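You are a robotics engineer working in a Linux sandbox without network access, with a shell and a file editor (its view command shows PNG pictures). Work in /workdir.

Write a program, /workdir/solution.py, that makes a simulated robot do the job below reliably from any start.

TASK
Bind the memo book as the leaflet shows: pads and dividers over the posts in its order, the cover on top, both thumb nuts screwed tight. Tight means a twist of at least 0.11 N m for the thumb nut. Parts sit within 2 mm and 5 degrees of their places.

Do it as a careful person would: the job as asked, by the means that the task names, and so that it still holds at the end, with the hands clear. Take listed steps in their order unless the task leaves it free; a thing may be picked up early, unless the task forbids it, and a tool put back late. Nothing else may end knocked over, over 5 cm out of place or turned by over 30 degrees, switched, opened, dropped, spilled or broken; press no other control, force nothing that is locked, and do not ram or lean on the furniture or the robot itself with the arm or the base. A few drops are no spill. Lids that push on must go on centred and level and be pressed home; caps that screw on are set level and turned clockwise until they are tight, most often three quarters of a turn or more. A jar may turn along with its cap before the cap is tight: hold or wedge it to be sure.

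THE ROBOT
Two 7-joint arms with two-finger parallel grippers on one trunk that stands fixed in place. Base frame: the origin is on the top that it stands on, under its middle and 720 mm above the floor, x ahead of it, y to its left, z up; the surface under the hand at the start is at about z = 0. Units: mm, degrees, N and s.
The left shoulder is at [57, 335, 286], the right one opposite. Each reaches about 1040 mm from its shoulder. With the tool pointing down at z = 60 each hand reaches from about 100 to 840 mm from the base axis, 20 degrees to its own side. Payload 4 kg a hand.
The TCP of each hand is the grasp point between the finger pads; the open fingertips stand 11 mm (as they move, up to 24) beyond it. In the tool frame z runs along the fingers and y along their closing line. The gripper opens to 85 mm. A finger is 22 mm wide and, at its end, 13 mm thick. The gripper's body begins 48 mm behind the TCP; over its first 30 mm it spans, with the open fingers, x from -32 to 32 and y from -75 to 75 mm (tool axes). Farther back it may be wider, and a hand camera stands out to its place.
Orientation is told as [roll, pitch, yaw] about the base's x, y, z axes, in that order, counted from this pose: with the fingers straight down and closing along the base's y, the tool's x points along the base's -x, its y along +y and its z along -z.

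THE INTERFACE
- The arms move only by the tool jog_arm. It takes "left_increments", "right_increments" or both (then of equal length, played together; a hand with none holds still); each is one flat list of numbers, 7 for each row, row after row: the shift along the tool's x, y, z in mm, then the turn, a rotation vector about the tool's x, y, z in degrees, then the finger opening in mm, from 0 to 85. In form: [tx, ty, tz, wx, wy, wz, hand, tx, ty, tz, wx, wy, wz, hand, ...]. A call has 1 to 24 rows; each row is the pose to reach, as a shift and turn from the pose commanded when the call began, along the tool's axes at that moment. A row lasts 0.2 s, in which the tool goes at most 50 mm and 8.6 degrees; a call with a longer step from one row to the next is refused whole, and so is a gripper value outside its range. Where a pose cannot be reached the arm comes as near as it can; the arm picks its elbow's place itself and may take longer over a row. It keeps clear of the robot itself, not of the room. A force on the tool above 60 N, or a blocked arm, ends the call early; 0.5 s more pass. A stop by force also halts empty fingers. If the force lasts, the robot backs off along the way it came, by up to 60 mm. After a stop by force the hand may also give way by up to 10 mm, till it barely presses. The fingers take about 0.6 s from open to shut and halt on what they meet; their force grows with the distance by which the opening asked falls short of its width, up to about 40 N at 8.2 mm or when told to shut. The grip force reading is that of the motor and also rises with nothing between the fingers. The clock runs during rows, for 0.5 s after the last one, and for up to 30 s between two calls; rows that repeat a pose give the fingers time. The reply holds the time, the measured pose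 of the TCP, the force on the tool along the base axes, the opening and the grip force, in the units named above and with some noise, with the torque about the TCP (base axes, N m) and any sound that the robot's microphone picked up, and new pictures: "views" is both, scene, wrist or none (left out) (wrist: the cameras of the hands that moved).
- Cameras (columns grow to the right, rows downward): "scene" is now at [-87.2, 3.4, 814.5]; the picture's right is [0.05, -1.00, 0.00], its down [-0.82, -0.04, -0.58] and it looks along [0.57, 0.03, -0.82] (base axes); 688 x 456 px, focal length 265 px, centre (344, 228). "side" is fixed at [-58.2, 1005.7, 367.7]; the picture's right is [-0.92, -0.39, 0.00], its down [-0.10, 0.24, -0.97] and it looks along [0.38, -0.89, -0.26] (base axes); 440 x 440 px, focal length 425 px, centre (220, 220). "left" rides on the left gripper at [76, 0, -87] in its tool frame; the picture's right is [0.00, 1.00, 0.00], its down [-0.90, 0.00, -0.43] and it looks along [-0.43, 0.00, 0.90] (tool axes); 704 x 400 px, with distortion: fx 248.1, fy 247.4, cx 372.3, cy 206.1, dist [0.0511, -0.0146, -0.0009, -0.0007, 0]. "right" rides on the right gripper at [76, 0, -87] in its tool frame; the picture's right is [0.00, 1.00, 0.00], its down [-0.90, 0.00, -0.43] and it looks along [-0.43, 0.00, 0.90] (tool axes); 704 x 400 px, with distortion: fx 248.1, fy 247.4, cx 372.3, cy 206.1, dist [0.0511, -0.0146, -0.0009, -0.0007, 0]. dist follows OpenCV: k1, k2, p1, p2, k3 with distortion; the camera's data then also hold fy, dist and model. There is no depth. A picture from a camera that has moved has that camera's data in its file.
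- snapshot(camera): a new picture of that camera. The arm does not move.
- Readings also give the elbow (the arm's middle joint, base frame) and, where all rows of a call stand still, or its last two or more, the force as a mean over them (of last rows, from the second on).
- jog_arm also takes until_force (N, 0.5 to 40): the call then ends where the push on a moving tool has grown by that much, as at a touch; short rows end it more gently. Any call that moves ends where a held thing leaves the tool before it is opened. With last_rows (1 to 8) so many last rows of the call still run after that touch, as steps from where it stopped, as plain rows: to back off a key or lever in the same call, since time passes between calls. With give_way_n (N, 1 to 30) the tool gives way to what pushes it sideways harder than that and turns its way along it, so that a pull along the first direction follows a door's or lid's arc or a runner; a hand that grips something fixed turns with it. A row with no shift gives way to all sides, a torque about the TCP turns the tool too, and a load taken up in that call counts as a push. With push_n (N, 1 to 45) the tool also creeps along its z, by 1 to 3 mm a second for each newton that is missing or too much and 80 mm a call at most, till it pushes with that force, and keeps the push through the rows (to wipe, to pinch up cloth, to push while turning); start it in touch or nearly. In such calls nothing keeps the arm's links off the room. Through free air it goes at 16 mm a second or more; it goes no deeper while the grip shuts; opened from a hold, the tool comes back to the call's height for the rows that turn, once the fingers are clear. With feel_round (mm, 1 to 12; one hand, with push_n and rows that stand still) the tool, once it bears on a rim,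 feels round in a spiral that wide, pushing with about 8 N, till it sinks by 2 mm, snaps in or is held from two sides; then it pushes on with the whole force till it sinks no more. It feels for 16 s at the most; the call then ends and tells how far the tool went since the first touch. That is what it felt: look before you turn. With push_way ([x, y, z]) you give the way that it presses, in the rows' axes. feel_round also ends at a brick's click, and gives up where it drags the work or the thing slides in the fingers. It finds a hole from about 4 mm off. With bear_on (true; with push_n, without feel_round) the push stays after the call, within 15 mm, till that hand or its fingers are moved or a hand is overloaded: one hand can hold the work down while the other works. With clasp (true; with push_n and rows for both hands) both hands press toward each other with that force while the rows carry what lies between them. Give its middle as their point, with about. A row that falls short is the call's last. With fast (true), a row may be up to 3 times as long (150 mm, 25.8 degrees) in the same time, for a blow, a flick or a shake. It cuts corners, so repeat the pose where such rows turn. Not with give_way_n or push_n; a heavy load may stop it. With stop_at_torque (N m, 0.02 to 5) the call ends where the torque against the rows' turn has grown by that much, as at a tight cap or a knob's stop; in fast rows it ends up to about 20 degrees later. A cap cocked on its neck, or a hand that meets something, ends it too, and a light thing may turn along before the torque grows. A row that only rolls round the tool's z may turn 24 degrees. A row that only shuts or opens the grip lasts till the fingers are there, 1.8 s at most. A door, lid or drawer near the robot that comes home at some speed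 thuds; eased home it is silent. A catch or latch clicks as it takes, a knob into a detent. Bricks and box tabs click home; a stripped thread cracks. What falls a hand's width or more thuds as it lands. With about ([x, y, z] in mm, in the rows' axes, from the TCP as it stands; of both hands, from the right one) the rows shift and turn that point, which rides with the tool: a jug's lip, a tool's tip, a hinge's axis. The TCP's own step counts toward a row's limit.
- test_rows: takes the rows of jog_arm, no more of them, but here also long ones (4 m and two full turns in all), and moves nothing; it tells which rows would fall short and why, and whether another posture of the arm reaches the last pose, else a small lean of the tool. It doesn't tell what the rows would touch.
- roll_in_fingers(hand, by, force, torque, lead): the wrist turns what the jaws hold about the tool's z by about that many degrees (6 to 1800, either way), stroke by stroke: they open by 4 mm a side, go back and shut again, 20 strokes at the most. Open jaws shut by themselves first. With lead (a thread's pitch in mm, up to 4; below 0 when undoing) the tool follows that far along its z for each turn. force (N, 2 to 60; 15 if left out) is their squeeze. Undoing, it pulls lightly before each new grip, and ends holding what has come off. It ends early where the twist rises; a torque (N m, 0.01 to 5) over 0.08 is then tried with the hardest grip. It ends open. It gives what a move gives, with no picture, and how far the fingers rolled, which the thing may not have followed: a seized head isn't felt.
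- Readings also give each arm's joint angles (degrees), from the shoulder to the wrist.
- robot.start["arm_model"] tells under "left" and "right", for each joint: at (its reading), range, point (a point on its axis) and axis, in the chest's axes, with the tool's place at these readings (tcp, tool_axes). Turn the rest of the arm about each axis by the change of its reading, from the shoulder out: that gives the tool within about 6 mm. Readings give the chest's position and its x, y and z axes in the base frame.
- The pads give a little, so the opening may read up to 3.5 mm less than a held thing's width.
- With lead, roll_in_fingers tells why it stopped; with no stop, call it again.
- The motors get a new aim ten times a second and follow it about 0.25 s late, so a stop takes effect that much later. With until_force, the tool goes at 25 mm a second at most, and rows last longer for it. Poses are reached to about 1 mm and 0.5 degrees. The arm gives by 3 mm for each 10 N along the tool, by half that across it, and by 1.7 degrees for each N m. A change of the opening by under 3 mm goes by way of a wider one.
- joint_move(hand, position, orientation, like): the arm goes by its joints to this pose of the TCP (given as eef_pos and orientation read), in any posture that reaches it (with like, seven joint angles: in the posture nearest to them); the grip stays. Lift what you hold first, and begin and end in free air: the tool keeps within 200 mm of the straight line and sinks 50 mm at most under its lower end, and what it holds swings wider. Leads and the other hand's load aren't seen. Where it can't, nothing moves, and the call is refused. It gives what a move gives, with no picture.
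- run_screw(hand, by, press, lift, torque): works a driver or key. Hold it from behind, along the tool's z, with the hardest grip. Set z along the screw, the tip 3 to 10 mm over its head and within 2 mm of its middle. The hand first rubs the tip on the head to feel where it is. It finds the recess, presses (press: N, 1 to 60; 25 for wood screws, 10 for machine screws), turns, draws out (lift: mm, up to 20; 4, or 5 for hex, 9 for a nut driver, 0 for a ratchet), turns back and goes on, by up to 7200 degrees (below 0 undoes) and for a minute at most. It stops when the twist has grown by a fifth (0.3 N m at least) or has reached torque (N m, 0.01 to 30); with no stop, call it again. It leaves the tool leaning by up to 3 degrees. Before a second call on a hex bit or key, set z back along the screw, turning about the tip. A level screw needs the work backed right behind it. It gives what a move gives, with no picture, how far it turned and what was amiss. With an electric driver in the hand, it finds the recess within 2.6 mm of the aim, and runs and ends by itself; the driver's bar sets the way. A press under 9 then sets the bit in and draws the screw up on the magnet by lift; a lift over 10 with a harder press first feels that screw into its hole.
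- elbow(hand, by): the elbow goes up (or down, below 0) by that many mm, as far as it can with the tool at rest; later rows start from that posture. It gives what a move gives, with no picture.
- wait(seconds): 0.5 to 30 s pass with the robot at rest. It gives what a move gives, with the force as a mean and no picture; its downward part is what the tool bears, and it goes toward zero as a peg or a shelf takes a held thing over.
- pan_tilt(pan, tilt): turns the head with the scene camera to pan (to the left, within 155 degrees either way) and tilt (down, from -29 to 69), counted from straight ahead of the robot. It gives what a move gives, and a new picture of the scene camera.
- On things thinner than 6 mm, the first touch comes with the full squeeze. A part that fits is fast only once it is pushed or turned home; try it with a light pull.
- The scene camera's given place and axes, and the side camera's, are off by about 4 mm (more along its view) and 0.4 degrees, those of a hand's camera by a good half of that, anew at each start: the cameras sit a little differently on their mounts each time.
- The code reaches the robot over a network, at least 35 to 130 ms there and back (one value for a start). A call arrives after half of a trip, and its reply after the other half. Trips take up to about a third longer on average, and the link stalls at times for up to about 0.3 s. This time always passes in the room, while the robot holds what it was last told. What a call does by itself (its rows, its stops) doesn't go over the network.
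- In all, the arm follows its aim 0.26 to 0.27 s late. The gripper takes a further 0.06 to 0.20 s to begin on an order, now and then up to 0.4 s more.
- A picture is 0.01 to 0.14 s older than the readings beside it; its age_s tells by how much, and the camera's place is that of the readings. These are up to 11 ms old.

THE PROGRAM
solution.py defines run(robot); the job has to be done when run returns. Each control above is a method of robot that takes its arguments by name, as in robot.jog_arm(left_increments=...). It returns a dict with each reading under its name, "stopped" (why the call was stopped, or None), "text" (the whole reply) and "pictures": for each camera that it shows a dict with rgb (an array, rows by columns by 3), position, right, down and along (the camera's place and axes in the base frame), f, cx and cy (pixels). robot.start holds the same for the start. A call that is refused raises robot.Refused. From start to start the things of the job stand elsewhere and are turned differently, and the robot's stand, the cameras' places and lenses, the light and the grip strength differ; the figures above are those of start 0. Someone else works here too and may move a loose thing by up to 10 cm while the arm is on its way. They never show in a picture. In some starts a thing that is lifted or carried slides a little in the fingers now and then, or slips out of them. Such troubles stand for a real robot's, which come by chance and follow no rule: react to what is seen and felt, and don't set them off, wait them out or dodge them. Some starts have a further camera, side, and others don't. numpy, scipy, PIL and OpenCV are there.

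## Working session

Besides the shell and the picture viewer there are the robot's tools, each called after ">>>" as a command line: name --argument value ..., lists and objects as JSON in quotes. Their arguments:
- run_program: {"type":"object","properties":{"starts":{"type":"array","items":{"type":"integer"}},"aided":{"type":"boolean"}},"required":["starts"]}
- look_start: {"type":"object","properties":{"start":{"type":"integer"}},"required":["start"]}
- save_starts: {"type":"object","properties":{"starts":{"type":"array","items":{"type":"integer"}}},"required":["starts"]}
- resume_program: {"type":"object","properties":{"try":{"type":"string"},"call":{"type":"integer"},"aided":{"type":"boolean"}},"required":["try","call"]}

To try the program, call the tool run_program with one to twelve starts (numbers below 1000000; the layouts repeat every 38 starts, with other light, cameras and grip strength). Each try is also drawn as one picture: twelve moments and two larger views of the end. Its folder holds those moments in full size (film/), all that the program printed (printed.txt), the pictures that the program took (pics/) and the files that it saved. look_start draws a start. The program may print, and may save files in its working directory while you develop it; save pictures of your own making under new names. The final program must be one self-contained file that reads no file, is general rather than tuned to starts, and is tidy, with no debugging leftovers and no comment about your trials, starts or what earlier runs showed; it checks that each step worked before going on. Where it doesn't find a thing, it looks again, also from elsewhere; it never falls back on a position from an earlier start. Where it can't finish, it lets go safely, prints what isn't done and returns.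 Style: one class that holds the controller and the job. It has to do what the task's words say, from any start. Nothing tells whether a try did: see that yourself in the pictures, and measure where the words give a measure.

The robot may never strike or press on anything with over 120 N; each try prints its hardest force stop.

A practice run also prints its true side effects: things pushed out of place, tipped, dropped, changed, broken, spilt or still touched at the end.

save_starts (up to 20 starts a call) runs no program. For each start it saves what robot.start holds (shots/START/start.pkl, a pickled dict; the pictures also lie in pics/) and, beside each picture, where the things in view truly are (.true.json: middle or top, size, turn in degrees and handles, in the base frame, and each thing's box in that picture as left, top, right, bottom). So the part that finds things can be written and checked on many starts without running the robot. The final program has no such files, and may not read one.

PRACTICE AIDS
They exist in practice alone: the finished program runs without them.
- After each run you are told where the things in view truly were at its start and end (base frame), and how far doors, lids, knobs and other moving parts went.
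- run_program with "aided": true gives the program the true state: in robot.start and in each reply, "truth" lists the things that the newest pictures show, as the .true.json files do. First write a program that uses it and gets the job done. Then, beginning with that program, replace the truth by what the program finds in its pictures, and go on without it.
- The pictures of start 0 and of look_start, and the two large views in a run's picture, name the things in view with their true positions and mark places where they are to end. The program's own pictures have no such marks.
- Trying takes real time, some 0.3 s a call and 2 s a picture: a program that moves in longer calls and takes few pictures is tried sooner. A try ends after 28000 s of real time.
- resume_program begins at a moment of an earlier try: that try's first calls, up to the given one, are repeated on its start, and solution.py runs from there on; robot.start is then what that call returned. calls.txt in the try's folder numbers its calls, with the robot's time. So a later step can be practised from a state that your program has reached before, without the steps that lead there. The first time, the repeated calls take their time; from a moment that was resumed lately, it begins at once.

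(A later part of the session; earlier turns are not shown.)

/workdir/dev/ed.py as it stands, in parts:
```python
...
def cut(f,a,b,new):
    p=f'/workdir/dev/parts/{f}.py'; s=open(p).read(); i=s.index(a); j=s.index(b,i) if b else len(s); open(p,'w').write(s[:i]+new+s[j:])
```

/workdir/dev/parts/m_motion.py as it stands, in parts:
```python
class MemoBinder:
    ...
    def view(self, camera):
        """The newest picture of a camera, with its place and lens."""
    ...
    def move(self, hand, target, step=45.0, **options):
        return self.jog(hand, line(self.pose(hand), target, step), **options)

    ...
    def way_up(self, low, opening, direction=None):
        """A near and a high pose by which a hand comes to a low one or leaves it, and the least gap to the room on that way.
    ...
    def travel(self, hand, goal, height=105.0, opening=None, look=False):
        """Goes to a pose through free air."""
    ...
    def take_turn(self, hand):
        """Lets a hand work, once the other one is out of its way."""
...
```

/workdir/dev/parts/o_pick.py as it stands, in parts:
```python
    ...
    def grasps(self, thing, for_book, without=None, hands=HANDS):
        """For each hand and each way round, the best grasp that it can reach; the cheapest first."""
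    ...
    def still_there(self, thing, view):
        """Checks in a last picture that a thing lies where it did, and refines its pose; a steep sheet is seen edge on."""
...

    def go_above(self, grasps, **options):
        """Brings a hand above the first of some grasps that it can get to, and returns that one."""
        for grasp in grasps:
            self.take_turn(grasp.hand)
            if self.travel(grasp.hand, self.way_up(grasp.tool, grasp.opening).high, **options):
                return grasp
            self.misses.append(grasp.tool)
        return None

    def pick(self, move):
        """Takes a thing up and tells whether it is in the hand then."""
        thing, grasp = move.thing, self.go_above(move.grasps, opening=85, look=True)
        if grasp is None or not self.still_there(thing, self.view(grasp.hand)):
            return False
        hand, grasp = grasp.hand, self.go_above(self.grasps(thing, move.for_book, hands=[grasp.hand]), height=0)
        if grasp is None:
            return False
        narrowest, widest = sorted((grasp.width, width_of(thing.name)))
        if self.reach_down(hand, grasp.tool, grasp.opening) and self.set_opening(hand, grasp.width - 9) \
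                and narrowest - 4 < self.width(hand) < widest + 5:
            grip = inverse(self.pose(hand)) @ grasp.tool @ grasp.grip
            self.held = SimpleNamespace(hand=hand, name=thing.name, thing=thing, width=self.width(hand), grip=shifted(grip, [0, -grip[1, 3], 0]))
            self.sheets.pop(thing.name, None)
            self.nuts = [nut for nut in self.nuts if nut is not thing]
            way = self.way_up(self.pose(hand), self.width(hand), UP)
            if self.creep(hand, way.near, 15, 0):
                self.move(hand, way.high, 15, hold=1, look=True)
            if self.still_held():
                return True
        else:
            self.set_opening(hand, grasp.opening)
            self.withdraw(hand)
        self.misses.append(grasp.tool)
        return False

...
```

```bash
cd /workdir; export OMP_NUM_THREADS=1 OPENBLAS_NUM_THREADS=1; cat > /tmp/e1.py <<'E'
exec(open('/workdir/dev/ed.py').read())
cut('o_pick','''    def go_above(self''','''        narrowest, widest =''','''    def go_above(self, grasps, anew):
        """Brings a hand above the first of some grasps that it can get to, from afar or from nearby; returns that grasp."""
        for grasp in grasps:
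            high = self.way_up(grasp.tool, grasp.opening).high
            if anew:
                self.take_turn(grasp.hand)
            if self.travel(grasp.hand, high, opening=85, look=True) if anew else self.travel(grasp.hand, high, height=0):
                return grasp
        self.misses += [grasp.tool for grasp in grasps]
        return None

    def pick(self, move):
        """Takes a thing up and tells whether it is in the hand then."""
        thing, grasp = move.thing, self.go_above(move.grasps, anew=True)
        if grasp is None or not self.still_there(thing, self.view(grasp.hand)):
            return False
        hand, grasp = grasp.hand, self.go_above(self.grasps(thing, move.for_book, hands=[grasp.hand]), anew=False)
        if grasp is None:
            return False
''')
E
python /tmp/e1.py; cat dev/mk.sh; cat dev/trace.py; cat dev/parts/a_head.py dev/parts/b_geom.py
```

```text
#!/bin/bash
cd /workdir; cat dev/parts/*.py > solution.py
[ "$1" = final ] || cat dev/trace.py >> solution.py
python -m py_compile solution.py && (python -m pyflakes solution.py 2>/dev/null | head); wc -l solution.py


# ======================= development tracing =======================
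import os, re, sys, time, pickle, traceback, functools
_log = open('log.txt', 'w', buffering=1); _depth = [0]; _views = []; _B = [None]; _truth = {}
np.set_printoptions(linewidth=200, suppress=True)
def L(*a): print(f"{_B[0].state['t']:6.1f} " + ' ' * _depth[0], *a, file=_log)
def _p(P): return f"({P[0,3]:.1f},{P[1,3]:.1f},{P[2,3]:.1f} y{heading(P[:3,0 if abs(P[2,0]) < .95 else 2]):.0f} t{tilt_of(P[:3,2]):.1f})"
def _t(P):
    y, l = yaw_and_lean(P); return f"<{P[0,3]:.1f},{P[1,3]:.1f},{P[2,3]:.1f} y{y:.0f} t{np.linalg.norm(l):.0f}>"
def _kind(n): return {'cover': 'front cover', 'nut': 'thumb nut'}.get(n) or ('punched note pad' if n in PADS else 'tab divider')
def _err(n, P):
    c = [t for t in _truth.get('now', []) if t['name'] == _kind(n)]
    if not c: return ''
    q = apply(P, [6.5 if n in DIVIDERS else 0, 0, 0]); t = min(c, key=lambda t: np.linalg.norm(q - t['centre']))
    return f" err{(q - t['centre']).round(1)}y{0 if n == 'nut' else wrap(heading(P[:3,0]) - t['yaw']):.0f}t{tilt_of(P[:3,2]) - t['tilt']:.0f}"
def _s(x):
    if isinstance(x, np.ndarray): return _t(x) if x.shape == (4, 4) else str(x.round(1)) if x.size < 8 else 'arr'
    if isinstance(x, float): return f'{x:.1f}'
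    if isinstance(x, SimpleNamespace):
        if hasattr(x, 'rgb'): return 'view'
        if hasattr(x, 'grasps'): return f"move[{x.thing.name}{_p(x.thing.pose)} s{x.thing.score:.2f} book={x.for_book} {[g.hand[0] + f'{g.cost:.1f}' for g in x.grasps]} {_s(x.push or (x.grasps[0] if x.grasps else ''))}]"
        if hasattr(x, 'bite'): return f"grasp[{x.hand[0]}{_t(x.tool)} c{x.cost:.1f} u{inverse(x.grip)[0,3]:.0f} p{level_pitch(x.grip):.0f} r{np.degrees(np.arcsin(x.grip[1,2])):.0f} o{x.opening:.0f} b{x.bite:.1f}]"
        if hasattr(x, 'shift'): return f"push[{x.hand[0]}{_t(x.tool)} c{x.cost:.1f} by{x.shift.round()} to{_p(x.result)}]"
        if hasattr(x, 'pose'): return f"{getattr(x, 'name', '')}{_p(x.pose)} s{getattr(x, 'score', 0):.2f}"
        return 'ns'
    if isinstance(x, list): return f'{len(x)}items' if x and not isinstance(x[0], str) else str(x)
    return getattr(x, '__name__', None) or str(x)
def _trace(name, enter=True, after=None, quiet=None):
    f = getattr(MemoBinder, name)
    def g(self, *a, **k):
        if enter: L(name, *[_s(x) for x in a]); _depth[0] += 1
        try: r = f(self, *a, **k)
        finally: _depth[0] -= enter
        if not (quiet and quiet(r)): L('=' + name, *([] if enter else [_s(x) for x in a]), '->', _s(r), after(self, *a) if after else '')
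        return r
    g.__name__ = name; setattr(MemoBinder, name, g)
def _hand(b, h=None, *a):
    h = h if isinstance(h, str) else b.active
    return f"{_t(b.pose(h))} F{b.force(h)} w{b.width(h)}"
def _world(b, views, place, radius):
    return ' '.join(f"{t.name}{_p(t.pose)}s{t.score:.2f}{_err(t.name, t.pose) if radius < 300 else ''}" for t in b.loose_things() + (b.boards if radius > 300 else []) if setattr(t, 'score', getattr(t, 'score', 0)) or radius > 300 or t.views is views) + (f" missing {[n for n in SHEET_SIZE if n not in b.sheets and n not in b.bound]} nuts{len(b.nuts)}" if not b.all_found() else '')
for n in ('bring', 'search', 'sweep', 'pick', 'shove', 'thread', 'set_down', 'start_nut', 'tighten', 'holds_tight', 'lies_bound'): _trace(n, quiet=lambda r: r is None)
_trace('calibrate', False, lambda b, h, l: f"{_p(b.book)} mount{b.mounts[h][:3,3].round(1)}")
_trace('read_leaflet', False, lambda b: _p(b.leaflet))
_trace('take_in', False, _world)
_trace('reach_down', False, _hand); _trace('creep', False, _hand); _trace('set_opening', False, _hand); _trace('roll', False, _hand)
_trace('still_there', False, lambda b, t, v: _err(t.name, t.pose))
_trace('still_held', False, lambda b: f"grip{b.held.grip[:3,3].round(1)} p{level_pitch(b.held.grip):.1f} r{np.degrees(np.arcsin(b.held.grip[1,2])):.1f} fit{_fit[0]:.2f}{_err(b.held.name, b.held_pose())}" if b.held else _hand(b))
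_trace('gauge_nut', False, lambda b, p: f"grip{b.held.grip[:3,3].round(1)}{_err('nut', b.held_pose())}")
_trace('slide_down', False, lambda b, s: f"bottom {b.held_bottom():.1f}")
_trace('feel_height', False); _trace('sits_on_post', False); _trace('measure_posts', False, lambda b, v: _p(b.book))
_trace('ready_for_book', False, quiet=lambda r: r)
_trace('travel', False, lambda b, h, *a: f"{_hand(b, h)} q{b.joints(h).round()}", quiet=lambda r: r)
_trace('unwind', True, lambda b, h: f"{_hand(b, h)} q{b.joints(h).round()}"); _trace('look_at', False, quiet=lambda r: r); _trace('park', False, quiet=lambda r: r)
_fit = [0]; _fh = fit_held
def fit_held(*a):
    r = _fh(*a); _fit[0] = r.score; return r
_fs = fit_sheet
def fit_sheet(*a, **k):
    r = _fs(*a, **k)
    if sys._getframe(1).f_code.co_name in ('seen_on_posts', 'still_there'): L(' fit', _s(r), _err(r.name, r.pose))
    return r
_call = MemoBinder.call
def _call2(self, control, **k):
    r = _call(self, control, **k); _truth['calls'] = _truth.get('calls', 0) + 1
    if 'push_n' in k and self.held: L('pushed', f'bottom {self.held_bottom():.1f}')
    if control == 'joint_move': L('! joint_move', k['hand'])
    if r.get('truth'): _truth['now'] = r['truth']
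    if r['stopped'] and 'changed by as much' not in r['stopped']: L('!', control, r['stopped'][:150], r['text'][:150] if r['stopped'] == 'refused' else '', r.get('fingers rolled', ''))
    for line_ in r['text'].split('\n'):
        if re.search('sound|heard|thud|click|crack|microphone', line_): L('!!', line_[:150])
    return r
MemoBinder.call = _call2
_ra = MemoBinder.robot_agrees
def _ra2(self, hand, poses):
    picked = [poses[i] for i in np.unique(np.linspace(0, len(poses) - 1, 24).round().astype(int))]
    try: t = self.robot.test_rows(**self.rows(hand, picked))["text"]
    except self.robot.Refused as e: t = 'would fall short ' + str(e)
    if 'would fall short' in t: L('disagree', _t(self.pose(hand)), _t(poses[-1]), t[:170])
    return 'would fall short' not in t
MemoBinder.robot_agrees = _ra2
_vw = MemoBinder.view
def _vw2(self, camera):
    v = _vw(self, camera); v.camera = camera
    _views.append(dict(t=self.state['t'], by=sys._getframe(1).f_code.co_name, png=cv2.imencode('.png', v.rgb)[1], truth=self.state.get('truth'),
                       held=self.held and (self.held.name, self.held.grip.copy()), book=self.book, bound=list(self.bound),
                       **{k: getattr(v, k) for k in ('lens', 'camera', 'dist', 'tool', 'mount', 'opening')}))
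    return v
MemoBinder.view = _vw2
_worlds = []; _nm = MemoBinder.next_move
def _nm2(self, wanted):
    strip = lambda t: SimpleNamespace(**{k: v for k, v in vars(t).items() if k not in ('views', 'fits')})
    _worlds.append(dict(t=self.state['t'], wanted=wanted.name, sheets={n: strip(t) for n, t in self.sheets.items()}, nuts=[strip(t) for t in self.nuts], boards=[strip(t) for t in self.boards],
                        state={k: v for k, v in self.state.items() if k not in ('pictures', 'truth')},
                        **{k: pickle.loads(pickle.dumps(getattr(self, k))) for k in ('book', 'bench', 'leaflet', 'bound', 'started', 'misses', 'mounts', 'active')}, arms={h: SimpleNamespace(**{**vars(a), 'postures': {}}) for h, a in self.arms.items()}))
    t0 = time.process_time(); r = _nm(self, wanted); L('next', _s(r), f'{time.process_time() - t0:.1f}s'); return r
MemoBinder.next_move = _nm2
def run(robot):
    t0 = time.time(); b = _B[0] = MemoBinder(robot)
    try: b.run()
    except Exception: L(traceback.format_exc()); print(traceback.format_exc()[-400:])
    finally:
        L(f"END bound {len(b.bound)} tight {len(b.tight)} real {time.time() - t0:.0f} cpu {time.process_time():.0f} pics {len(_views)} mem {__import__('resource').getrusage(0).ru_maxrss // 1000}")
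        pickle.dump((_views, _worlds), open('trace.pkl', 'wb'))
"""Binds the memo book: threads the pages over the posts in the leaflet's order and screws both nuts tight.

Units are mm, degrees and N. A pose is a 4 x 4 matrix in the base frame. A sheet's frame lies in its middle, with x
along its length, y toward its holes and z out of its face; the book's frame is that of the back cover's face.
"""
import itertools
from types import SimpleNamespace

import cv2
import numpy as np
from scipy import ndimage
from scipy.optimize import least_squares, linear_sum_assignment, linprog
from scipy.spatial.transform import Rotation

HANDS = ("left", "right")
SIDE, OTHER = {"left": 1, "right": -1}, {"left": "right", "right": "left"}
UP = np.array([0.0, 0.0, 1.0])
STILL = np.eye(4)
TOOL_DOWN = np.diag([-1.0, 1.0, -1.0])

PADS = ("pink", "yellow", "green", "blue")
DIVIDERS = ("orange", "teal", "purple")
PAGES = PADS + DIVIDERS
SHEET_SIZE = {**dict.fromkeys(PADS, (118.0, 56.0, 8.0)), **dict.fromkeys(DIVIDERS, (118.0, 56.0, 2.0)),
              "cover": (120.0, 58.0, 3.0)}
TAB_PLACE = {"orange": 18.0, "teal": 0.0, "purple": -18.0}
HOLES = np.array([[-40.0, 18.0], [40.0, 18.0]])
HOLE_RADIUS = 3.5
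BOOK_FACE, POST_TOP, POST_RADIUS, TIP_RADIUS = 8.0, 57.0, 2.5, 1.5
REST_SIZE, NUT_BOARD_SIZE = (330.0, 120.0, 6.0), (110.0, 40.0, 8.0)
NUT_RADIUS, NUT_HEIGHT, THREAD_PITCH = 10.3, 15.0, 0.8
TIGHTEN_TO = 0.16

# Against the table's grey: hue, its spread, weakest and strongest tint, darkest and lightest brightness.
COLOURS = {"pink": (-33, 18, 0.06, 0.33, 0.05, 9), "shaded pink": (-36, 7, 0.16, 0.27, -0.5, 9),
           "yellow": (22, 7, 0.08, 0.65, 0.15, 9), "shaded yellow": (20, 4, 0.36, 0.6, -0.4, 9),
           "green": (62, 30, 0.06, 0.27, 0.0, 9), "shaded green": (73, 10, 0.14, 0.27, -0.6, 9),
           "blue": (180, 18, 0.06, 0.28, -0.3, 9), "shaded blue": (180, 7, 0.15, 0.25, -0.7, 9),
           "orange": (13, 8, 0.15, 1.4, -0.1, 9), "deep orange": (4, 11, 0.55, 1.4, 0.08, 9),
           "purple": (-105, 18, 0.14, 0.6, -0.5, 9), "pale purple": (-74, 24, 0.12, 0.4, 0.12, 9),
           "teal": (147, 12, 0.13, 1.4, -9, 9), "crimson": (-42, 11, 0.3, 1.6, -9, 9), "cover": (-36, 18, 0.15, 1.6, -9, 9),
           "wood": (-3, 5, 0.15, 0.75, -9, 0.2), "brass": (17, 5, 0.45, 1.4, -9, 0.4)}
SHEET_HUES = {"pink": (-31, 20), "yellow": (21, 10), "green": (66, 30), "blue": (180, 24), "orange": (7, 10),
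              "teal": (147, 15), "purple": (-92, 36), "cover": (-38, 25)}
PRINTED_HUES = {"pink": (-48, 12), "yellow": (22, 7), "green": (87, 18), "blue": (-178, 11), "orange": (1, 7),
                "teal": (150, 11), "purple": (-121, 15)}

# ---------------------------------------------------------------------------------------------------------- poses

def turn(vector):
    """Rotation matrix of a rotation vector in degrees."""
    return cv2.Rodrigues(np.radians(np.asarray(vector, float)))[0]


def turn_vector(rotation):
    return Rotation.from_matrix(rotation).as_rotvec(degrees=True)


def frame(position=(0, 0, 0), rotation=np.eye(3)):
    pose = STILL.copy()
    pose[:3, :3], pose[:3, 3] = rotation, position
    return pose


def inverse(pose):
    return frame(-pose[:3, :3].T @ pose[:3, 3], pose[:3, :3].T)


def apply(pose, points):
    return np.asarray(points, float) @ pose[:3, :3].T + pose[:3, 3]


def shifted(pose, shift):
    return frame(pose[:3, 3] + shift, pose[:3, :3])


def step_pose(step):
    """Pose of a shift followed by a rotation vector."""
    return frame(step[:3], turn(step[3:6]))


def pose_gap(a, b):
    """Distance and angle between two poses."""
    return np.linalg.norm(a[:3, 3] - b[:3, 3]), np.linalg.norm(turn_vector(a[:3, :3].T @ b[:3, :3]))


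def unit(vector):
    return vector / np.maximum(np.linalg.norm(vector, axis=-1, keepdims=True), 1e-9)


def wrap(angle):
    return (angle + 180) % 360 - 180


def heading(vector):
    return np.degrees(np.arctan2(vector[1], vector[0]))


def tilt_of(axis):
    return np.degrees(np.arccos(np.clip(abs(axis[2]), 0, 1)))


def tool_pose(position, yaw, pitch=0.0):
    """A tool that points down; a positive pitch raises its camera's side."""
    return frame(position, turn(UP * yaw) @ TOOL_DOWN @ turn([0, pitch, 0]))


def yaw_and_lean(pose):
    """Splits a tool's orientation into its yaw and the rotation vector that leans it from the vertical."""
    axis = np.cross(-UP, pose[:3, 2])
    lean = unit(axis) * np.degrees(np.arctan2(np.linalg.norm(axis), -pose[2, 2]))
    return heading((turn(-lean) @ pose[:3, :3] @ TOOL_DOWN)[:, 0]), lean


def line(start, end, step=45.0, turn_step=8.0):
    """Poses along the straight way from one pose to another, without the first."""
    distance, angle = pose_gap(start, end)
    count = max(1, int(np.ceil(max(distance / step, angle / turn_step))))
    change = turn_vector(start[:3, :3].T @ end[:3, :3])
    return [frame(start[:3, 3] + (end[:3, 3] - start[:3, 3]) * u, start[:3, :3] @ turn(change * u))
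            for u in np.arange(1, count + 1) / count]


def grid(*axes):
    return np.array(list(itertools.product(*axes)), float)


def box(pose, size):
    return pose, np.asarray(size, float) / 2


def box_distance(points, solid):
    """Signed distance of points from a box."""
    pose, half = solid
    beyond = np.abs((points - pose[:3, 3]) @ pose[:3, :3]) - half
    return np.linalg.norm(np.maximum(beyond, 0), axis=-1) + np.minimum(beyond.max(-1), 0)


# -------------------------------------------------------------------------------------------------- arm and hand

def arm_state(model, joints):
    """Tool pose, joint places and joint axes in the base frame."""
    pose, places, axes = model.chest, [], []
    for point, axis, angle in zip(model.points, model.axes, joints - model.at):
        places.append(pose[:3, :3] @ point + pose[:3, 3])
        axes.append(pose[:3, :3] @ axis)
        rotation = turn(axis * angle)
        pose = pose @ frame(point - rotation @ point, rotation)
    return pose @ model.tool, np.array(places), np.array(axes)


def follow(model, joints, target, rounds=2):
    """Joint angles after the smallest joint motion toward a pose, as the arm's controller makes it."""
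    for _ in range(rounds):
        pose, places, axes = arm_state(model, joints)
        jacobian = np.vstack([np.cross(axes, pose[:3, 3] - places).T / 1000, axes.T])
        error = np.r_[(target[:3, 3] - pose[:3, 3]) / 1000, cv2.Rodrigues(target[:3, :3] @ pose[:3, :3].T)[0][:, 0]]
        change = np.degrees(jacobian.T @ np.linalg.solve(jacobian @ jacobian.T + 1e-5 * np.eye(6), error))
        joints = joints + change * min(1.0, 25 / max(np.abs(change).max(), 1e-9))
        if np.abs(change).max() < 1:
            break
    return joints


def wrist_reach(model, tool):
    return np.linalg.norm(tool[:3, 3] - tool[:3, 2] * model.hand_length - model.shoulder)


def within_reach(model, tool):
    return 245 < wrist_reach(model, tool) < model.upper_arm + model.forearm - 8


def upright_posture(model, target):
    """Joint angles that reach a pose with the elbow up, or None where the wrist is out of reach."""
    if not within_reach(model, target):
        return None
    wrist = apply(target, [0, 0, -model.hand_length]) - model.shoulder
    reach, upper, fore = np.linalg.norm(wrist), model.upper_arm, model.forearm
    bend = np.degrees(np.arccos((reach ** 2 - upper ** 2 - fore ** 2) / (2 * upper * fore)))
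    rise = np.degrees(np.arcsin(wrist[2] / reach) + np.arccos((upper ** 2 + reach ** 2 - fore ** 2) / (2 * upper * reach)))
    signs = np.sign(model.axes[[0, 6], 2]) * -1
    joints = np.array([-heading(wrist) * signs[0], 90 - rise, 0, bend, 0, 90 + rise - bend,
                       wrap(180 - yaw_and_lean(target)[0] + heading(wrist)) * signs[1]])
    joints = follow(model, joints, target, 8)
    joints[6] = wrap(joints[6])
    return joints if pose_gap(arm_state(model, joints)[0], target)[0] < 2 else None


def rough_posture(model, target):
    """The upright posture at a pose, or that of one close to it which has been worked out before."""
    cell = (*np.round(target[:3, 3] / 10), *np.round(target[:3, ::2].ravel() * 12))
    if cell not in model.postures:
        model.postures[cell] = upright_posture(model, target)
    return model.postures[cell]


def joint_room(model, joints):
    """Degrees left to the nearest joint limit."""
    return min((joints - model.limits[:, 0]).min(), (model.limits[:, 1] - joints).min())


def fingertip(opening):
    """How far the fingertips stand beyond the TCP."""
    return float(np.interp(opening, [0, 21, 40, 56, 62, 66.5, 70, 78, 85],
                           [24.5, 24.1, 22.4, 19.7, 18.4, 17.3, 16.2, 13.7, 11.0]))


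def hand_spheres(opening):
    """Spheres (x, y, z, radius in the tool frame) that cover the fingers, then the hand with its cameras and the wrist."""
    half, tip = opening / 2, fingertip(opening)
    pairs = [(0, half + 5, tip - 11, 12), (0, half + 12, tip - 36, 16), (0, half + 18, tip - 60, 18),
             (0, half / 2 + 32, -55, 18), (0, half / 2 + 28, -80, 20), (-3, 13, -122, 44), (56, 26, -153, 24)]
    return np.array([(x, y * sign, z, r) for x, y, z, r in pairs for sign in (-1, 1)]
                    + [(0, 0, z, 39) for z in (-85, -160, -185, -210, -235)]
                    + [(0, 0, -265, 47), (0, 0, -310, 55), (78, 0, -102, 22), (-33, 0, -100, 22)], float)


OPEN_HAND, LINK_SPHERES = hand_spheres(85), 9


def arm_spheres(model, joints):
    """Spheres that cover an arm in the base frame: first those of its links, then those of its open hand."""
    tool, places, _ = arm_state(model, joints)
    links = np.vstack([np.linspace(places[1], places[3], 6), np.linspace(places[3], places[5], 5)[1:-1]])
    return np.vstack([np.c_[links, np.full(LINK_SPHERES, 58.0)], np.c_[apply(tool, OPEN_HAND[:, :3]), OPEN_HAND[:, 3]]])


def sphere_gap(first, second):
    return (np.linalg.norm(first[:, None, :3] - second[:, :3], axis=-1) - first[:, None, 3] - second[:, 3]).min()


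def clearance(poses, spheres, solids):
    """The least gap between boxes and spheres that ride on a frame through some poses."""
    centres = np.array([apply(pose, spheres[:, :3]) for pose in poses])
    return min((box_distance(centres, solid) - spheres[:, 3]).min() for solid in solids)
```

```bash
cd /workdir; cat dev/parts/c_cam.py dev/parts/d_fit.py dev/parts/f_leaflet.py
```

```text
# -------------------------------------------------------------------------------------------------------- cameras

def camera_pose(view):
    return view.tool @ view.mount


def project(view, points, camera=None):
    """Pixels of points in the base frame; those outside of the lens's field come out far outside the picture."""
    camera = camera_pose(view) if camera is None else camera
    local = (np.asarray(points, float) - camera[:3, 3]) @ camera[:3, :3]
    depth = np.maximum(local[..., 2], 1e-3)
    x, y = local[..., 0] / depth, local[..., 1] / depth
    k1, k2, p1, p2, k3 = view.dist
    r2 = np.minimum(x * x + y * y, 3.4)
    radial = 1 + r2 * (k1 + r2 * (k2 + r2 * k3))
    u = view.lens[0, 0] * (x * radial + 2 * p1 * x * y + p2 * (r2 + 2 * x * x)) + view.lens[0, 2]
    v = view.lens[1, 1] * (y * radial + 2 * p2 * x * y + p1 * (r2 + 2 * y * y)) + view.lens[1, 2]
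    return np.clip(np.stack([u, v], -1), -2000, 2000)


def on_level(view, pixels, z):
    """Where the rays of pixels meet the level plane at height z."""
    pixels = np.asarray(pixels, float)
    flat = cv2.undistortPoints(pixels.reshape(-1, 1, 2), view.lens, view.dist)[:, 0]
    camera = camera_pose(view)
    rays = np.c_[flat, np.ones(len(flat))] @ camera[:3, :3].T
    points = camera[:3, 3] + rays * ((z - camera[2, 3]) / np.minimum(rays[:, 2:], -1e-3))
    return points.reshape(pixels.shape[:-1] + (3,))


def sample(image, pixels, smooth=True):
    """Values of an image at pixels, zero outside of it."""
    shape = pixels.shape[:-1]
    flat = pixels.reshape(-1, shape[-1], 2).astype(np.float32)
    values = cv2.remap(image, flat, None, cv2.INTER_LINEAR if smooth else cv2.INTER_NEAREST)
    return values.reshape(shape + image.shape[2:])



def hand_mask(view):
    """Pixels that the camera's own hand does not hide."""
    free = np.full(view.rgb.shape[:2], 255, np.uint8)
    if view.opening is not None:
        half, tip = view.opening / 2, fingertip(view.opening)
        for sign in (-1, 1):
            finger = grid((-11.5, 11.5), (half, half + 10), (tip + 0.5, tip - 40))
            links = grid((-20, 20), (half - 2, half + 24), (tip - 40, tip - 46))
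            knuckle = grid((-22, 22), (25, 75), (-48,))
            for part in (finger, np.vstack([finger[1::2], links]), np.vstack([links, knuckle])):
                corners = project(view, apply(view.tool, part * [1, sign, 1]))
                cv2.fillConvexPoly(free, cv2.convexHull(corners.round().astype(np.int32)), 0)
        free[-26:] = 0
    return cv2.erode(free, np.ones((5, 5), np.uint8), borderValue=0)


def tint_of(colours):
    """Colours without their brightness: red against blue, and green against both."""
    red, green, blue = np.moveaxis(np.log(np.asarray(colours, np.float32) + 8), -1, 0)
    return np.stack([0.707 * (red - blue), 0.816 * (green - (red + blue) / 2)], -1)


def prepare(view):
    """Adds what the searches need to a view: slopes, colours against the grey of the table, and the hand's mask."""
    view.image = cv2.GaussianBlur(view.rgb.astype(np.float32), (0, 0), 0.5)
    view.slopes = [cv2.Sobel(view.image, cv2.CV_32F, *order, scale=1 / 8) for order in ((1, 0), (0, 1))]
    view.free, view.likeness = hand_mask(view), {}
    tint, light = tint_of(view.image), np.log(view.image.max(-1) + 8)
    rows, columns = np.mgrid[0:light.shape[0]:6, 0:light.shape[1]:6]
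    usable = view.free[::6, ::6] > 0
    near = usable & (np.abs(on_level(view, np.dstack([columns, rows]), 0)[..., 0] - 230) < 240)
    usable = near if near.sum() > 300 else usable
    tints, lights, grey = tint[::6, ::6][usable], light[::6, ::6][usable], np.zeros(2)
    for spread in (0.2, 0.1, 0.05, 0.03, 0.03):
        weights = np.exp(-((tints - grey) ** 2).sum(1) / 2 / spread ** 2) * np.where(lights < 5.47, 1, 0.1) + 1e-12
        grey = weights @ tints / weights.sum()
    view.tint = tint - grey.astype(np.float32)
    view.light = light - np.float32(np.average(lights, weights=weights))
    return view


def ramp(value, low, high):
    return np.clip((value - low) / (high - low), 0, 1)


def colour_match(tint, light, name):
    hue, spread, weakest, strongest, darkest, lightest = COLOURS[name]
    cosine, sine = float(np.cos(np.radians(hue))), float(np.sin(np.radians(hue)))
    along, aside = tint[..., 0] * cosine + tint[..., 1] * sine, np.abs(tint[..., 1] * cosine - tint[..., 0] * sine)
    return (ramp(along, 0.6 * weakest, 1.4 * weakest) * ramp(along, 1.15 * strongest, 0.9 * strongest)
            * ramp(along * float(np.tan(np.radians(spread))) - aside, -0.03, 0.0)
            * ramp(light, darkest - 0.1, darkest + 0.1) * ramp(light, lightest + 0.1, lightest - 0.1))


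def likeness(view, name):
    """How much each pixel looks like a material; 'pad' is any pad's colour, also where it is bleached to white."""
    if name not in view.likeness:
        shades = [shade for shade in COLOURS if shade.endswith(PADS if name == "pad" else name)]
        match = np.max([colour_match(view.tint, view.light, shade) for shade in shades], axis=0)
        if name == "pad":
            white = np.maximum(ramp(view.light, 0.1, 0.28), ramp(view.light, 0.08, 0.17) * ramp(view.image.max(-1), 200, 228))
            match = np.maximum(match, white * ramp(np.linalg.norm(view.tint, axis=-1), 0.2, 0.1))
        pattern = np.ones((9, 9) if name == "cover" else (1, 1), np.uint8)
        view.likeness[name] = cv2.morphologyEx(match.astype(np.float32), cv2.MORPH_CLOSE, pattern)
    return view.likeness[name]


# ------------------------------------------------------------------------------------------------ fitting outlines
# An outline is an array of points on edges. A row holds the place, the normals of the two faces that meet there and
# a kind: the upper or lower rim of a slab, a hole or print in its face, or an edge that shows only as a silhouette.

UPPER, LOWER, MARK, SILHOUETTE = range(4)


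def edge_rows(places, first, second, kind):
    return np.hstack([*np.broadcast_arrays(places, first, second), np.full((len(places), 1), kind)])


def circle(count, phase=0.0):
    angles = (np.arange(count) + phase) * 2 * np.pi / count
    return np.c_[np.cos(angles), np.sin(angles), np.zeros(count)]


def slab_outline(size, centre=(0, 0, 0), spacing=5.0):
    half, parts = np.array(size) / 2, []
    for axis, sign in itertools.product((0, 1), (-1, 1)):
        outward, along = np.eye(3)[axis] * sign, np.eye(3)[1 - axis]
        places = centre + outward * half + np.outer(np.linspace(-1, 1, int(size[1 - axis] / spacing)) * (half[1 - axis] - 3), along)
        parts += [edge_rows(places + UP * half, UP, outward, UPPER), edge_rows(places - UP * half, -UP, outward, LOWER)]
    return np.vstack(parts)


def turned_outline(profile, centre=(0, 0, 0), spacing=4.0):
    """The silhouette of an upright round thing, from the radii and heights of its side, lowest first."""
    radii, heights = np.array(profile, float).T
    slopes = [np.arctan2(r0 - r1, z1 - z0) for r0, r1, z0, z1 in zip(radii, radii[1:], heights, heights[1:])]
    faces, parts = [-np.pi / 2, *slopes, np.pi / 2], []

    def normals(slope, phase=0.0):
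        return circle(24, phase) * np.cos(slope) + UP * np.sin(slope)

    for index, (radius, z) in enumerate(profile):
        parts.append(edge_rows(centre + circle(24) * radius + UP * z, normals(faces[index]), normals(faces[index + 1]), SILHOUETTE))
        for level in np.arange(z + 1, heights[index + 1] - 0.9, spacing) if index < len(slopes) else []:
            places = centre + circle(24) * np.interp(level, heights, radii) + UP * level
            parts.append(edge_rows(places, normals(slopes[index], -0.5), normals(slopes[index], 0.5), SILHOUETTE))
    return np.vstack(parts)


def sheet_outline(name):
    """A sheet's rim and holes, with a divider's tab or the cover's label."""
    length, _, height = SHEET_SIZE[name]
    parts = [slab_outline(SHEET_SIZE[name])]
    if name in DIVIDERS:
        tab = slab_outline((13, 18, height), (length / 2 + 6.5, TAB_PLACE[name], 0), 3.5)
        parts = [parts[0][(parts[0][:, 6] < 0.5) | (np.abs(parts[0][:, 1] - TAB_PLACE[name]) > 10)], tab[tab[:, 6] > -0.5]]
    if name == "cover":
        label = slab_outline((57, 24, height), (0, -8.5, 0))[:, :9]
        parts.append(edge_rows(*np.hsplit(label[label[:, 5] > 0], 3), MARK))
    holes = [edge_rows(np.r_[hole, height / 2] + circle(10) * HOLE_RADIUS, UP, -circle(10), MARK) for hole in HOLES]
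    return np.vstack(parts + holes)


def post_outline(lowest):
    """Both posts in the book's frame, as far as they stand above a height."""
    top = POST_TOP - BOOK_FACE
    profile = [(POST_RADIUS, min(lowest + 3, top - 7)), (POST_RADIUS, top - 6), (TIP_RADIUS, top)]
    return np.vstack([turned_outline(profile, np.r_[hole, 0], 3.0)[24:] for hole in HOLES])


SHEET_OUTLINES = {name: sheet_outline(name) for name in SHEET_SIZE}
NUT_OUTLINE = turned_outline([(8.7, -7.5), (NUT_RADIUS, -5.3), (NUT_RADIUS, 5.3), (8.7, 7.5)], spacing=2.5)
BACK_COVER = slab_outline((120, 58, 0))
HALF_TURN = frame(rotation=turn(UP * 180))


def is_hidden(view, points, solids):
    """Whether boxes stand between the camera and points."""
    hidden = np.zeros(points.shape[:-1], bool)
    for pose, half in solids:
        eye, ends = (apply(inverse(pose), p) for p in (camera_pose(view)[:3, 3], points))
        reach = 1 / np.where(ends == eye, 1e-9, ends - eye)
        first, second = (-half - [1, 1, 0] - eye) * reach, (half + [1, 1, 0] - eye) * reach
        enter, leave = np.minimum(first, second).max(-1), np.maximum(first, second).min(-1)
        hidden |= (enter < leave) & (enter < 0.998) & (leave > 0)
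    return hidden


def find_edges(view, outline, pose, reach, material=None, cover=()):
    """Looks across the visible edges of an outline for steps in the picture."""
    to_eye = apply(inverse(pose), camera_pose(view)[:3, 3]) - outline[:, :3]
    first, second = ((to_eye * outline[:, part]).sum(1) > 0 for part in (slice(3, 6), slice(6, 9)))
    edges = outline[np.where(outline[:, 9] == SILHOUETTE, first != second, first | second)]
    points, kind, tangent = edges[:, :3], edges[:, 9], unit(np.cross(edges[:, 3:6], edges[:, 6:9]))
    outward = edges[:, 6:9] + edges[:, 3:6] * (kind == SILHOUETTE)[:, None]
    pixels, beside, beyond = project(view, apply(pose, [points, points + tangent, points + outward]))
    along = unit(beside - pixels)
    across = along[:, ::-1] * [1, -1]
    across *= np.sign(((beyond - pixels) * across).sum(1))[:, None]
    offsets = np.arange(-reach, reach + 0.1, 0.5 if reach < 7 else 1.0)
    track = pixels[:, None] + offsets[:, None] * across[:, None]
    slopes = np.stack([sample(slope, track) for slope in view.slopes], -1)
    step, slant = (np.linalg.norm((slopes * way[:, None, None]).sum(-1), axis=-1) for way in (across, along))
    peak = step >= ndimage.maximum_filter1d(step, 3, axis=1, mode="constant", cval=1e9)
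    strength = np.maximum(step - slant - 1.0, 0)
    weights = peak * strength / (strength + 7) * (sample(view.free, track, False) > 0)
    if material:
        inside, outside = (sample(likeness(view, material), track + shift * across[:, None]) for shift in (-2.5, 2.5))
        fitting = 0.1 + 0.9 * inside * (1 - 0.65 * outside)
        weights *= np.choose(kind.astype(int)[:, None], [fitting, *np.maximum(fitting, [0.35 * (1 - outside), 1 + 0 * inside, 0.5 * (1 - outside)])])
    weights[(kind == MARK)[:, None] & (np.abs(offsets) > 4)] = 0
    seen = (sample(view.free, pixels[:, None], False)[:, 0] > 0) & ~is_hidden(view, apply(pose, points), cover)
    return SimpleNamespace(view=view, points=points[seen], pixels=pixels[seen], across=across[seen], offsets=offsets,
                           weights=weights[seen], kind=kind[seen], in_view=seen.mean() if len(seen) else 0.0)


def settle(found, jacobian, leeway, gone):
    """The step that lays an outline on the steps found beside it, trusting near ones more and more."""
    weights, offsets = np.vstack([edges.weights for edges in found]), found[0].offsets
    step, stiffness = np.zeros(len(leeway)), 1 / np.maximum(leeway, 1e-3) ** 2
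    for spread in np.geomspace(offsets[-1] / 2, offsets[-1] / 5, 6):
        shares = weights * np.exp(-((offsets - (jacobian @ step)[:, None]) / spread) ** 2 / 2)
        total = shares.sum(1) + 1e-9
        trusted = jacobian.T * (total / (total + 0.15)) / spread ** 2
        step = np.linalg.solve(trusted @ jacobian + np.diag(stiffness), trusted @ (shares @ offsets / total) - stiffness * gone)
    return step


NUDGES = np.array([step_pose(step) for step in np.eye(6) * 0.05])


def slopes_of(edges, poses, cameras=None):
    """How far the edges move across themselves per unit of each nudge of the thing or of the camera."""
    moved = [project(edges.view, apply(pose, edges.points), camera) for pose, camera in zip(poses, cameras or [None] * 6)]
    return ((np.array(moved) - edges.pixels) * edges.across).sum(-1).T / 0.05


def step_between(start, pose):
    gone = inverse(start) @ pose
    return np.r_[gone[:3, 3], turn_vector(gone[:3, :3])]


def fit_outline(views, outline, pose, leeway, reaches, material=None, cover=()):
    """Moves a pose till the outline lies on edges in all views; leeway is the expected error of its six values."""
    start = pose
    for reach in reaches:
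        found = [find_edges(view, outline, pose, reach, material, cover) for view in views]
        jacobian = np.vstack([slopes_of(edges, pose @ NUDGES) for edges in found])
        pose = pose @ step_pose(settle(found, jacobian, np.array(leeway, float), step_between(start, pose)))
    return pose


def fit_mount(views, outline, pose, mount, leeway, reaches, cover):
    """Like fit_outline for the back cover, but also finds how the camera truly sits on its hand."""
    start, stated = pose, mount
    for view in views:
        view.mount = mount
    for reach in reaches:
        found = [find_edges(view, outline, pose, reach, "crimson", cover) for view in views]
        jacobian = np.vstack([np.hstack([slopes_of(edges, pose @ NUDGES),
                                         slopes_of(edges, [pose] * 6, list(camera_pose(edges.view) @ NUDGES))]) for edges in found])
        step = settle(found, jacobian, np.r_[leeway, 2, 2, 4, 0.2, 0.2, 0.2], np.r_[step_between(start, pose), step_between(stated, mount)])
        pose, mount = pose @ step_pose(step[:6]), mount @ step_pose(step[6:])
        for view in views:
            view.mount = mount
    return pose, mount


def support(views, outline, pose, material=None, cover=()):
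    """The shares of an outline's rim and of its marks that lie on edges, and how many times it is in view."""
    found = [find_edges(view, outline, pose, 2.5, material, cover) for view in views]
    hit = np.concatenate([np.minimum((edges.weights * np.exp(-(edges.offsets / 1.3) ** 4)).max(1, initial=0) / 0.25, 1)
                          for edges in found])
    marks = np.concatenate([edges.kind for edges in found]) == MARK
    return SimpleNamespace(rim=hit[~marks].sum() / ((~marks).sum() + 5), marks=hit[marks].sum() / (marks.sum() + 2),
                           in_view=sum(edges.in_view for edges in found))


# ---------------------------------------------------------------------------------------------- reading the leaflet
# The leaflet's frame lies in the middle of its lower edge. It shows one step in each cell of a 4 x 3 grid, with the
# part that is added drawn above the others; steps 2 to 8 add the pads and dividers.

CARD_LEAN = frame(rotation=turn([0, 40, 0]))


def leaflet_points(cells, spots):
    """Points on the leaflet, for spots in cells that are told from a cell's upper left corner in shares of its size."""
    corners = np.array([divmod(cell, 4)[::-1] for cell in cells])
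    across, down = np.moveaxis(corners[:, None] + np.asarray(spots), -1, 0)
    return apply(CARD_LEAN, np.stack([0 * across, 202 - 101 * across, 270 - 87.5 * down], -1))


def darkness(view, size):
    """How much darker the picture is than its surroundings, in its darkest colour."""
    paper = cv2.morphologyEx(view.image, cv2.MORPH_CLOSE, np.ones((size, size), np.uint8))
    return (1 - (view.image + 5) / (paper + 5)).max(-1).astype(np.float32)


def find_leaflet(view, bench):
    """The leaflet's pose behind the book, from its grid of drawings, and how clearly that grid shows."""
    scale = view.lens[0, 0] / np.linalg.norm(camera_pose(view)[:3, 3] - apply(bench, [275, 0, 115]))
    ink, lines = np.minimum(darkness(view, int(70 * scale) | 1) / 0.3, 1), darkness(view, max(int(8 * scale), 5) | 1)
    drawn = leaflet_points(range(12), grid((0.38, 0.5, 0.62), (0.42, 0.68)))
    blank = leaflet_points(range(12), [(0.42, 0.17), (0.55, 0.12), (0.08, 0.5), (0.93, 0.4), (0.1, 0.92), (0.3, 0.94)])
    ruled = leaflet_points(range(12), [(u, 0) for u in (0.3, 0.45, 0.6)] + [(0, u) for u in (0.45, 0.65, 0.85)]
                           + [(u, 1) for u in (0.2, 0.5, 0.8)] + [(1, u) for u in (0.35, 0.55, 0.85)])

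    def poses_of(steps):
        return np.array([bench @ frame((x, y, 0), turn(UP * yaw)) for x, y, yaw in steps])

    def mean_at(image, poses, points, unseen):
        pixels = project(view, np.einsum("nij,kj->nki", poses[:, :3, :3], points.reshape(-1, 3)) + poses[:, None, :3, 3])
        return np.where(sample(view.free, pixels, False) > 0, sample(image, pixels), unseen).mean(1)

    def clearness(poses):
        return mean_at(ink, poses, drawn, 0.3) - mean_at(ink, poses, blank, 0.3)

    steps = grid(np.arange(120, 250, 6), np.arange(-120, 121, 6), np.arange(-12, 13, 4))
    best = steps[clearness(poses_of(steps)).argmax()]
    poses = poses_of(best + grid(np.arange(-9, 10, 1.5), np.arange(-7.5, 8, 1.5), np.arange(-3, 3.1, 0.5)))
    pose = poses[(clearness(poses) + 4 * mean_at(lines, poses, ruled, 0)).argmax()]
    return SimpleNamespace(pose=pose, score=clearness(pose[None])[0])


def read_steps(view, leaflet):
    """For steps 2 to 8, how well the added part's colour suits each page; a row of zeros where it is not seen."""
    part = leaflet_points(range(1, 8), [(0.5 + u, 0.42 + 0.28 * u + v) for u in np.linspace(-0.14, 0.14, 5) for v in (-0.03, 0, 0.03)])
    blank = leaflet_points(range(1, 8), [(0.35, 0.13), (0.5, 0.15), (0.62, 0.18), (0.08, 0.92), (0.25, 0.93)])
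    pixels = [project(view, apply(leaflet, points)) for points in (part, blank)]
    tint = np.median(sample(view.tint, pixels[0]), axis=1) - np.median(sample(view.tint, pixels[1]), axis=1)
    seen = np.all([(sample(view.free, where, False) > 0).mean(1) > 0.7 for where in pixels], axis=0)
    hues, spreads = np.array([PRINTED_HUES[name] for name in PAGES]).T
    return (seen * ramp(np.linalg.norm(tint, axis=1), 0.06, 0.14))[:, None] \
        * np.exp(-(wrap(heading(tint.T)[:, None] - hues) / spreads) ** 2 / 2)


def order_of(evidence):
    """The pages in the order that the evidence of read_steps tells, or None while a step is in doubt."""
    steps, pages = linear_sum_assignment(-evidence)
    if (evidence[steps, pages] < 0.4).any() or (evidence.argmax(1) != pages).any():
        return None
    return [PAGES[page] for page in pages]
```

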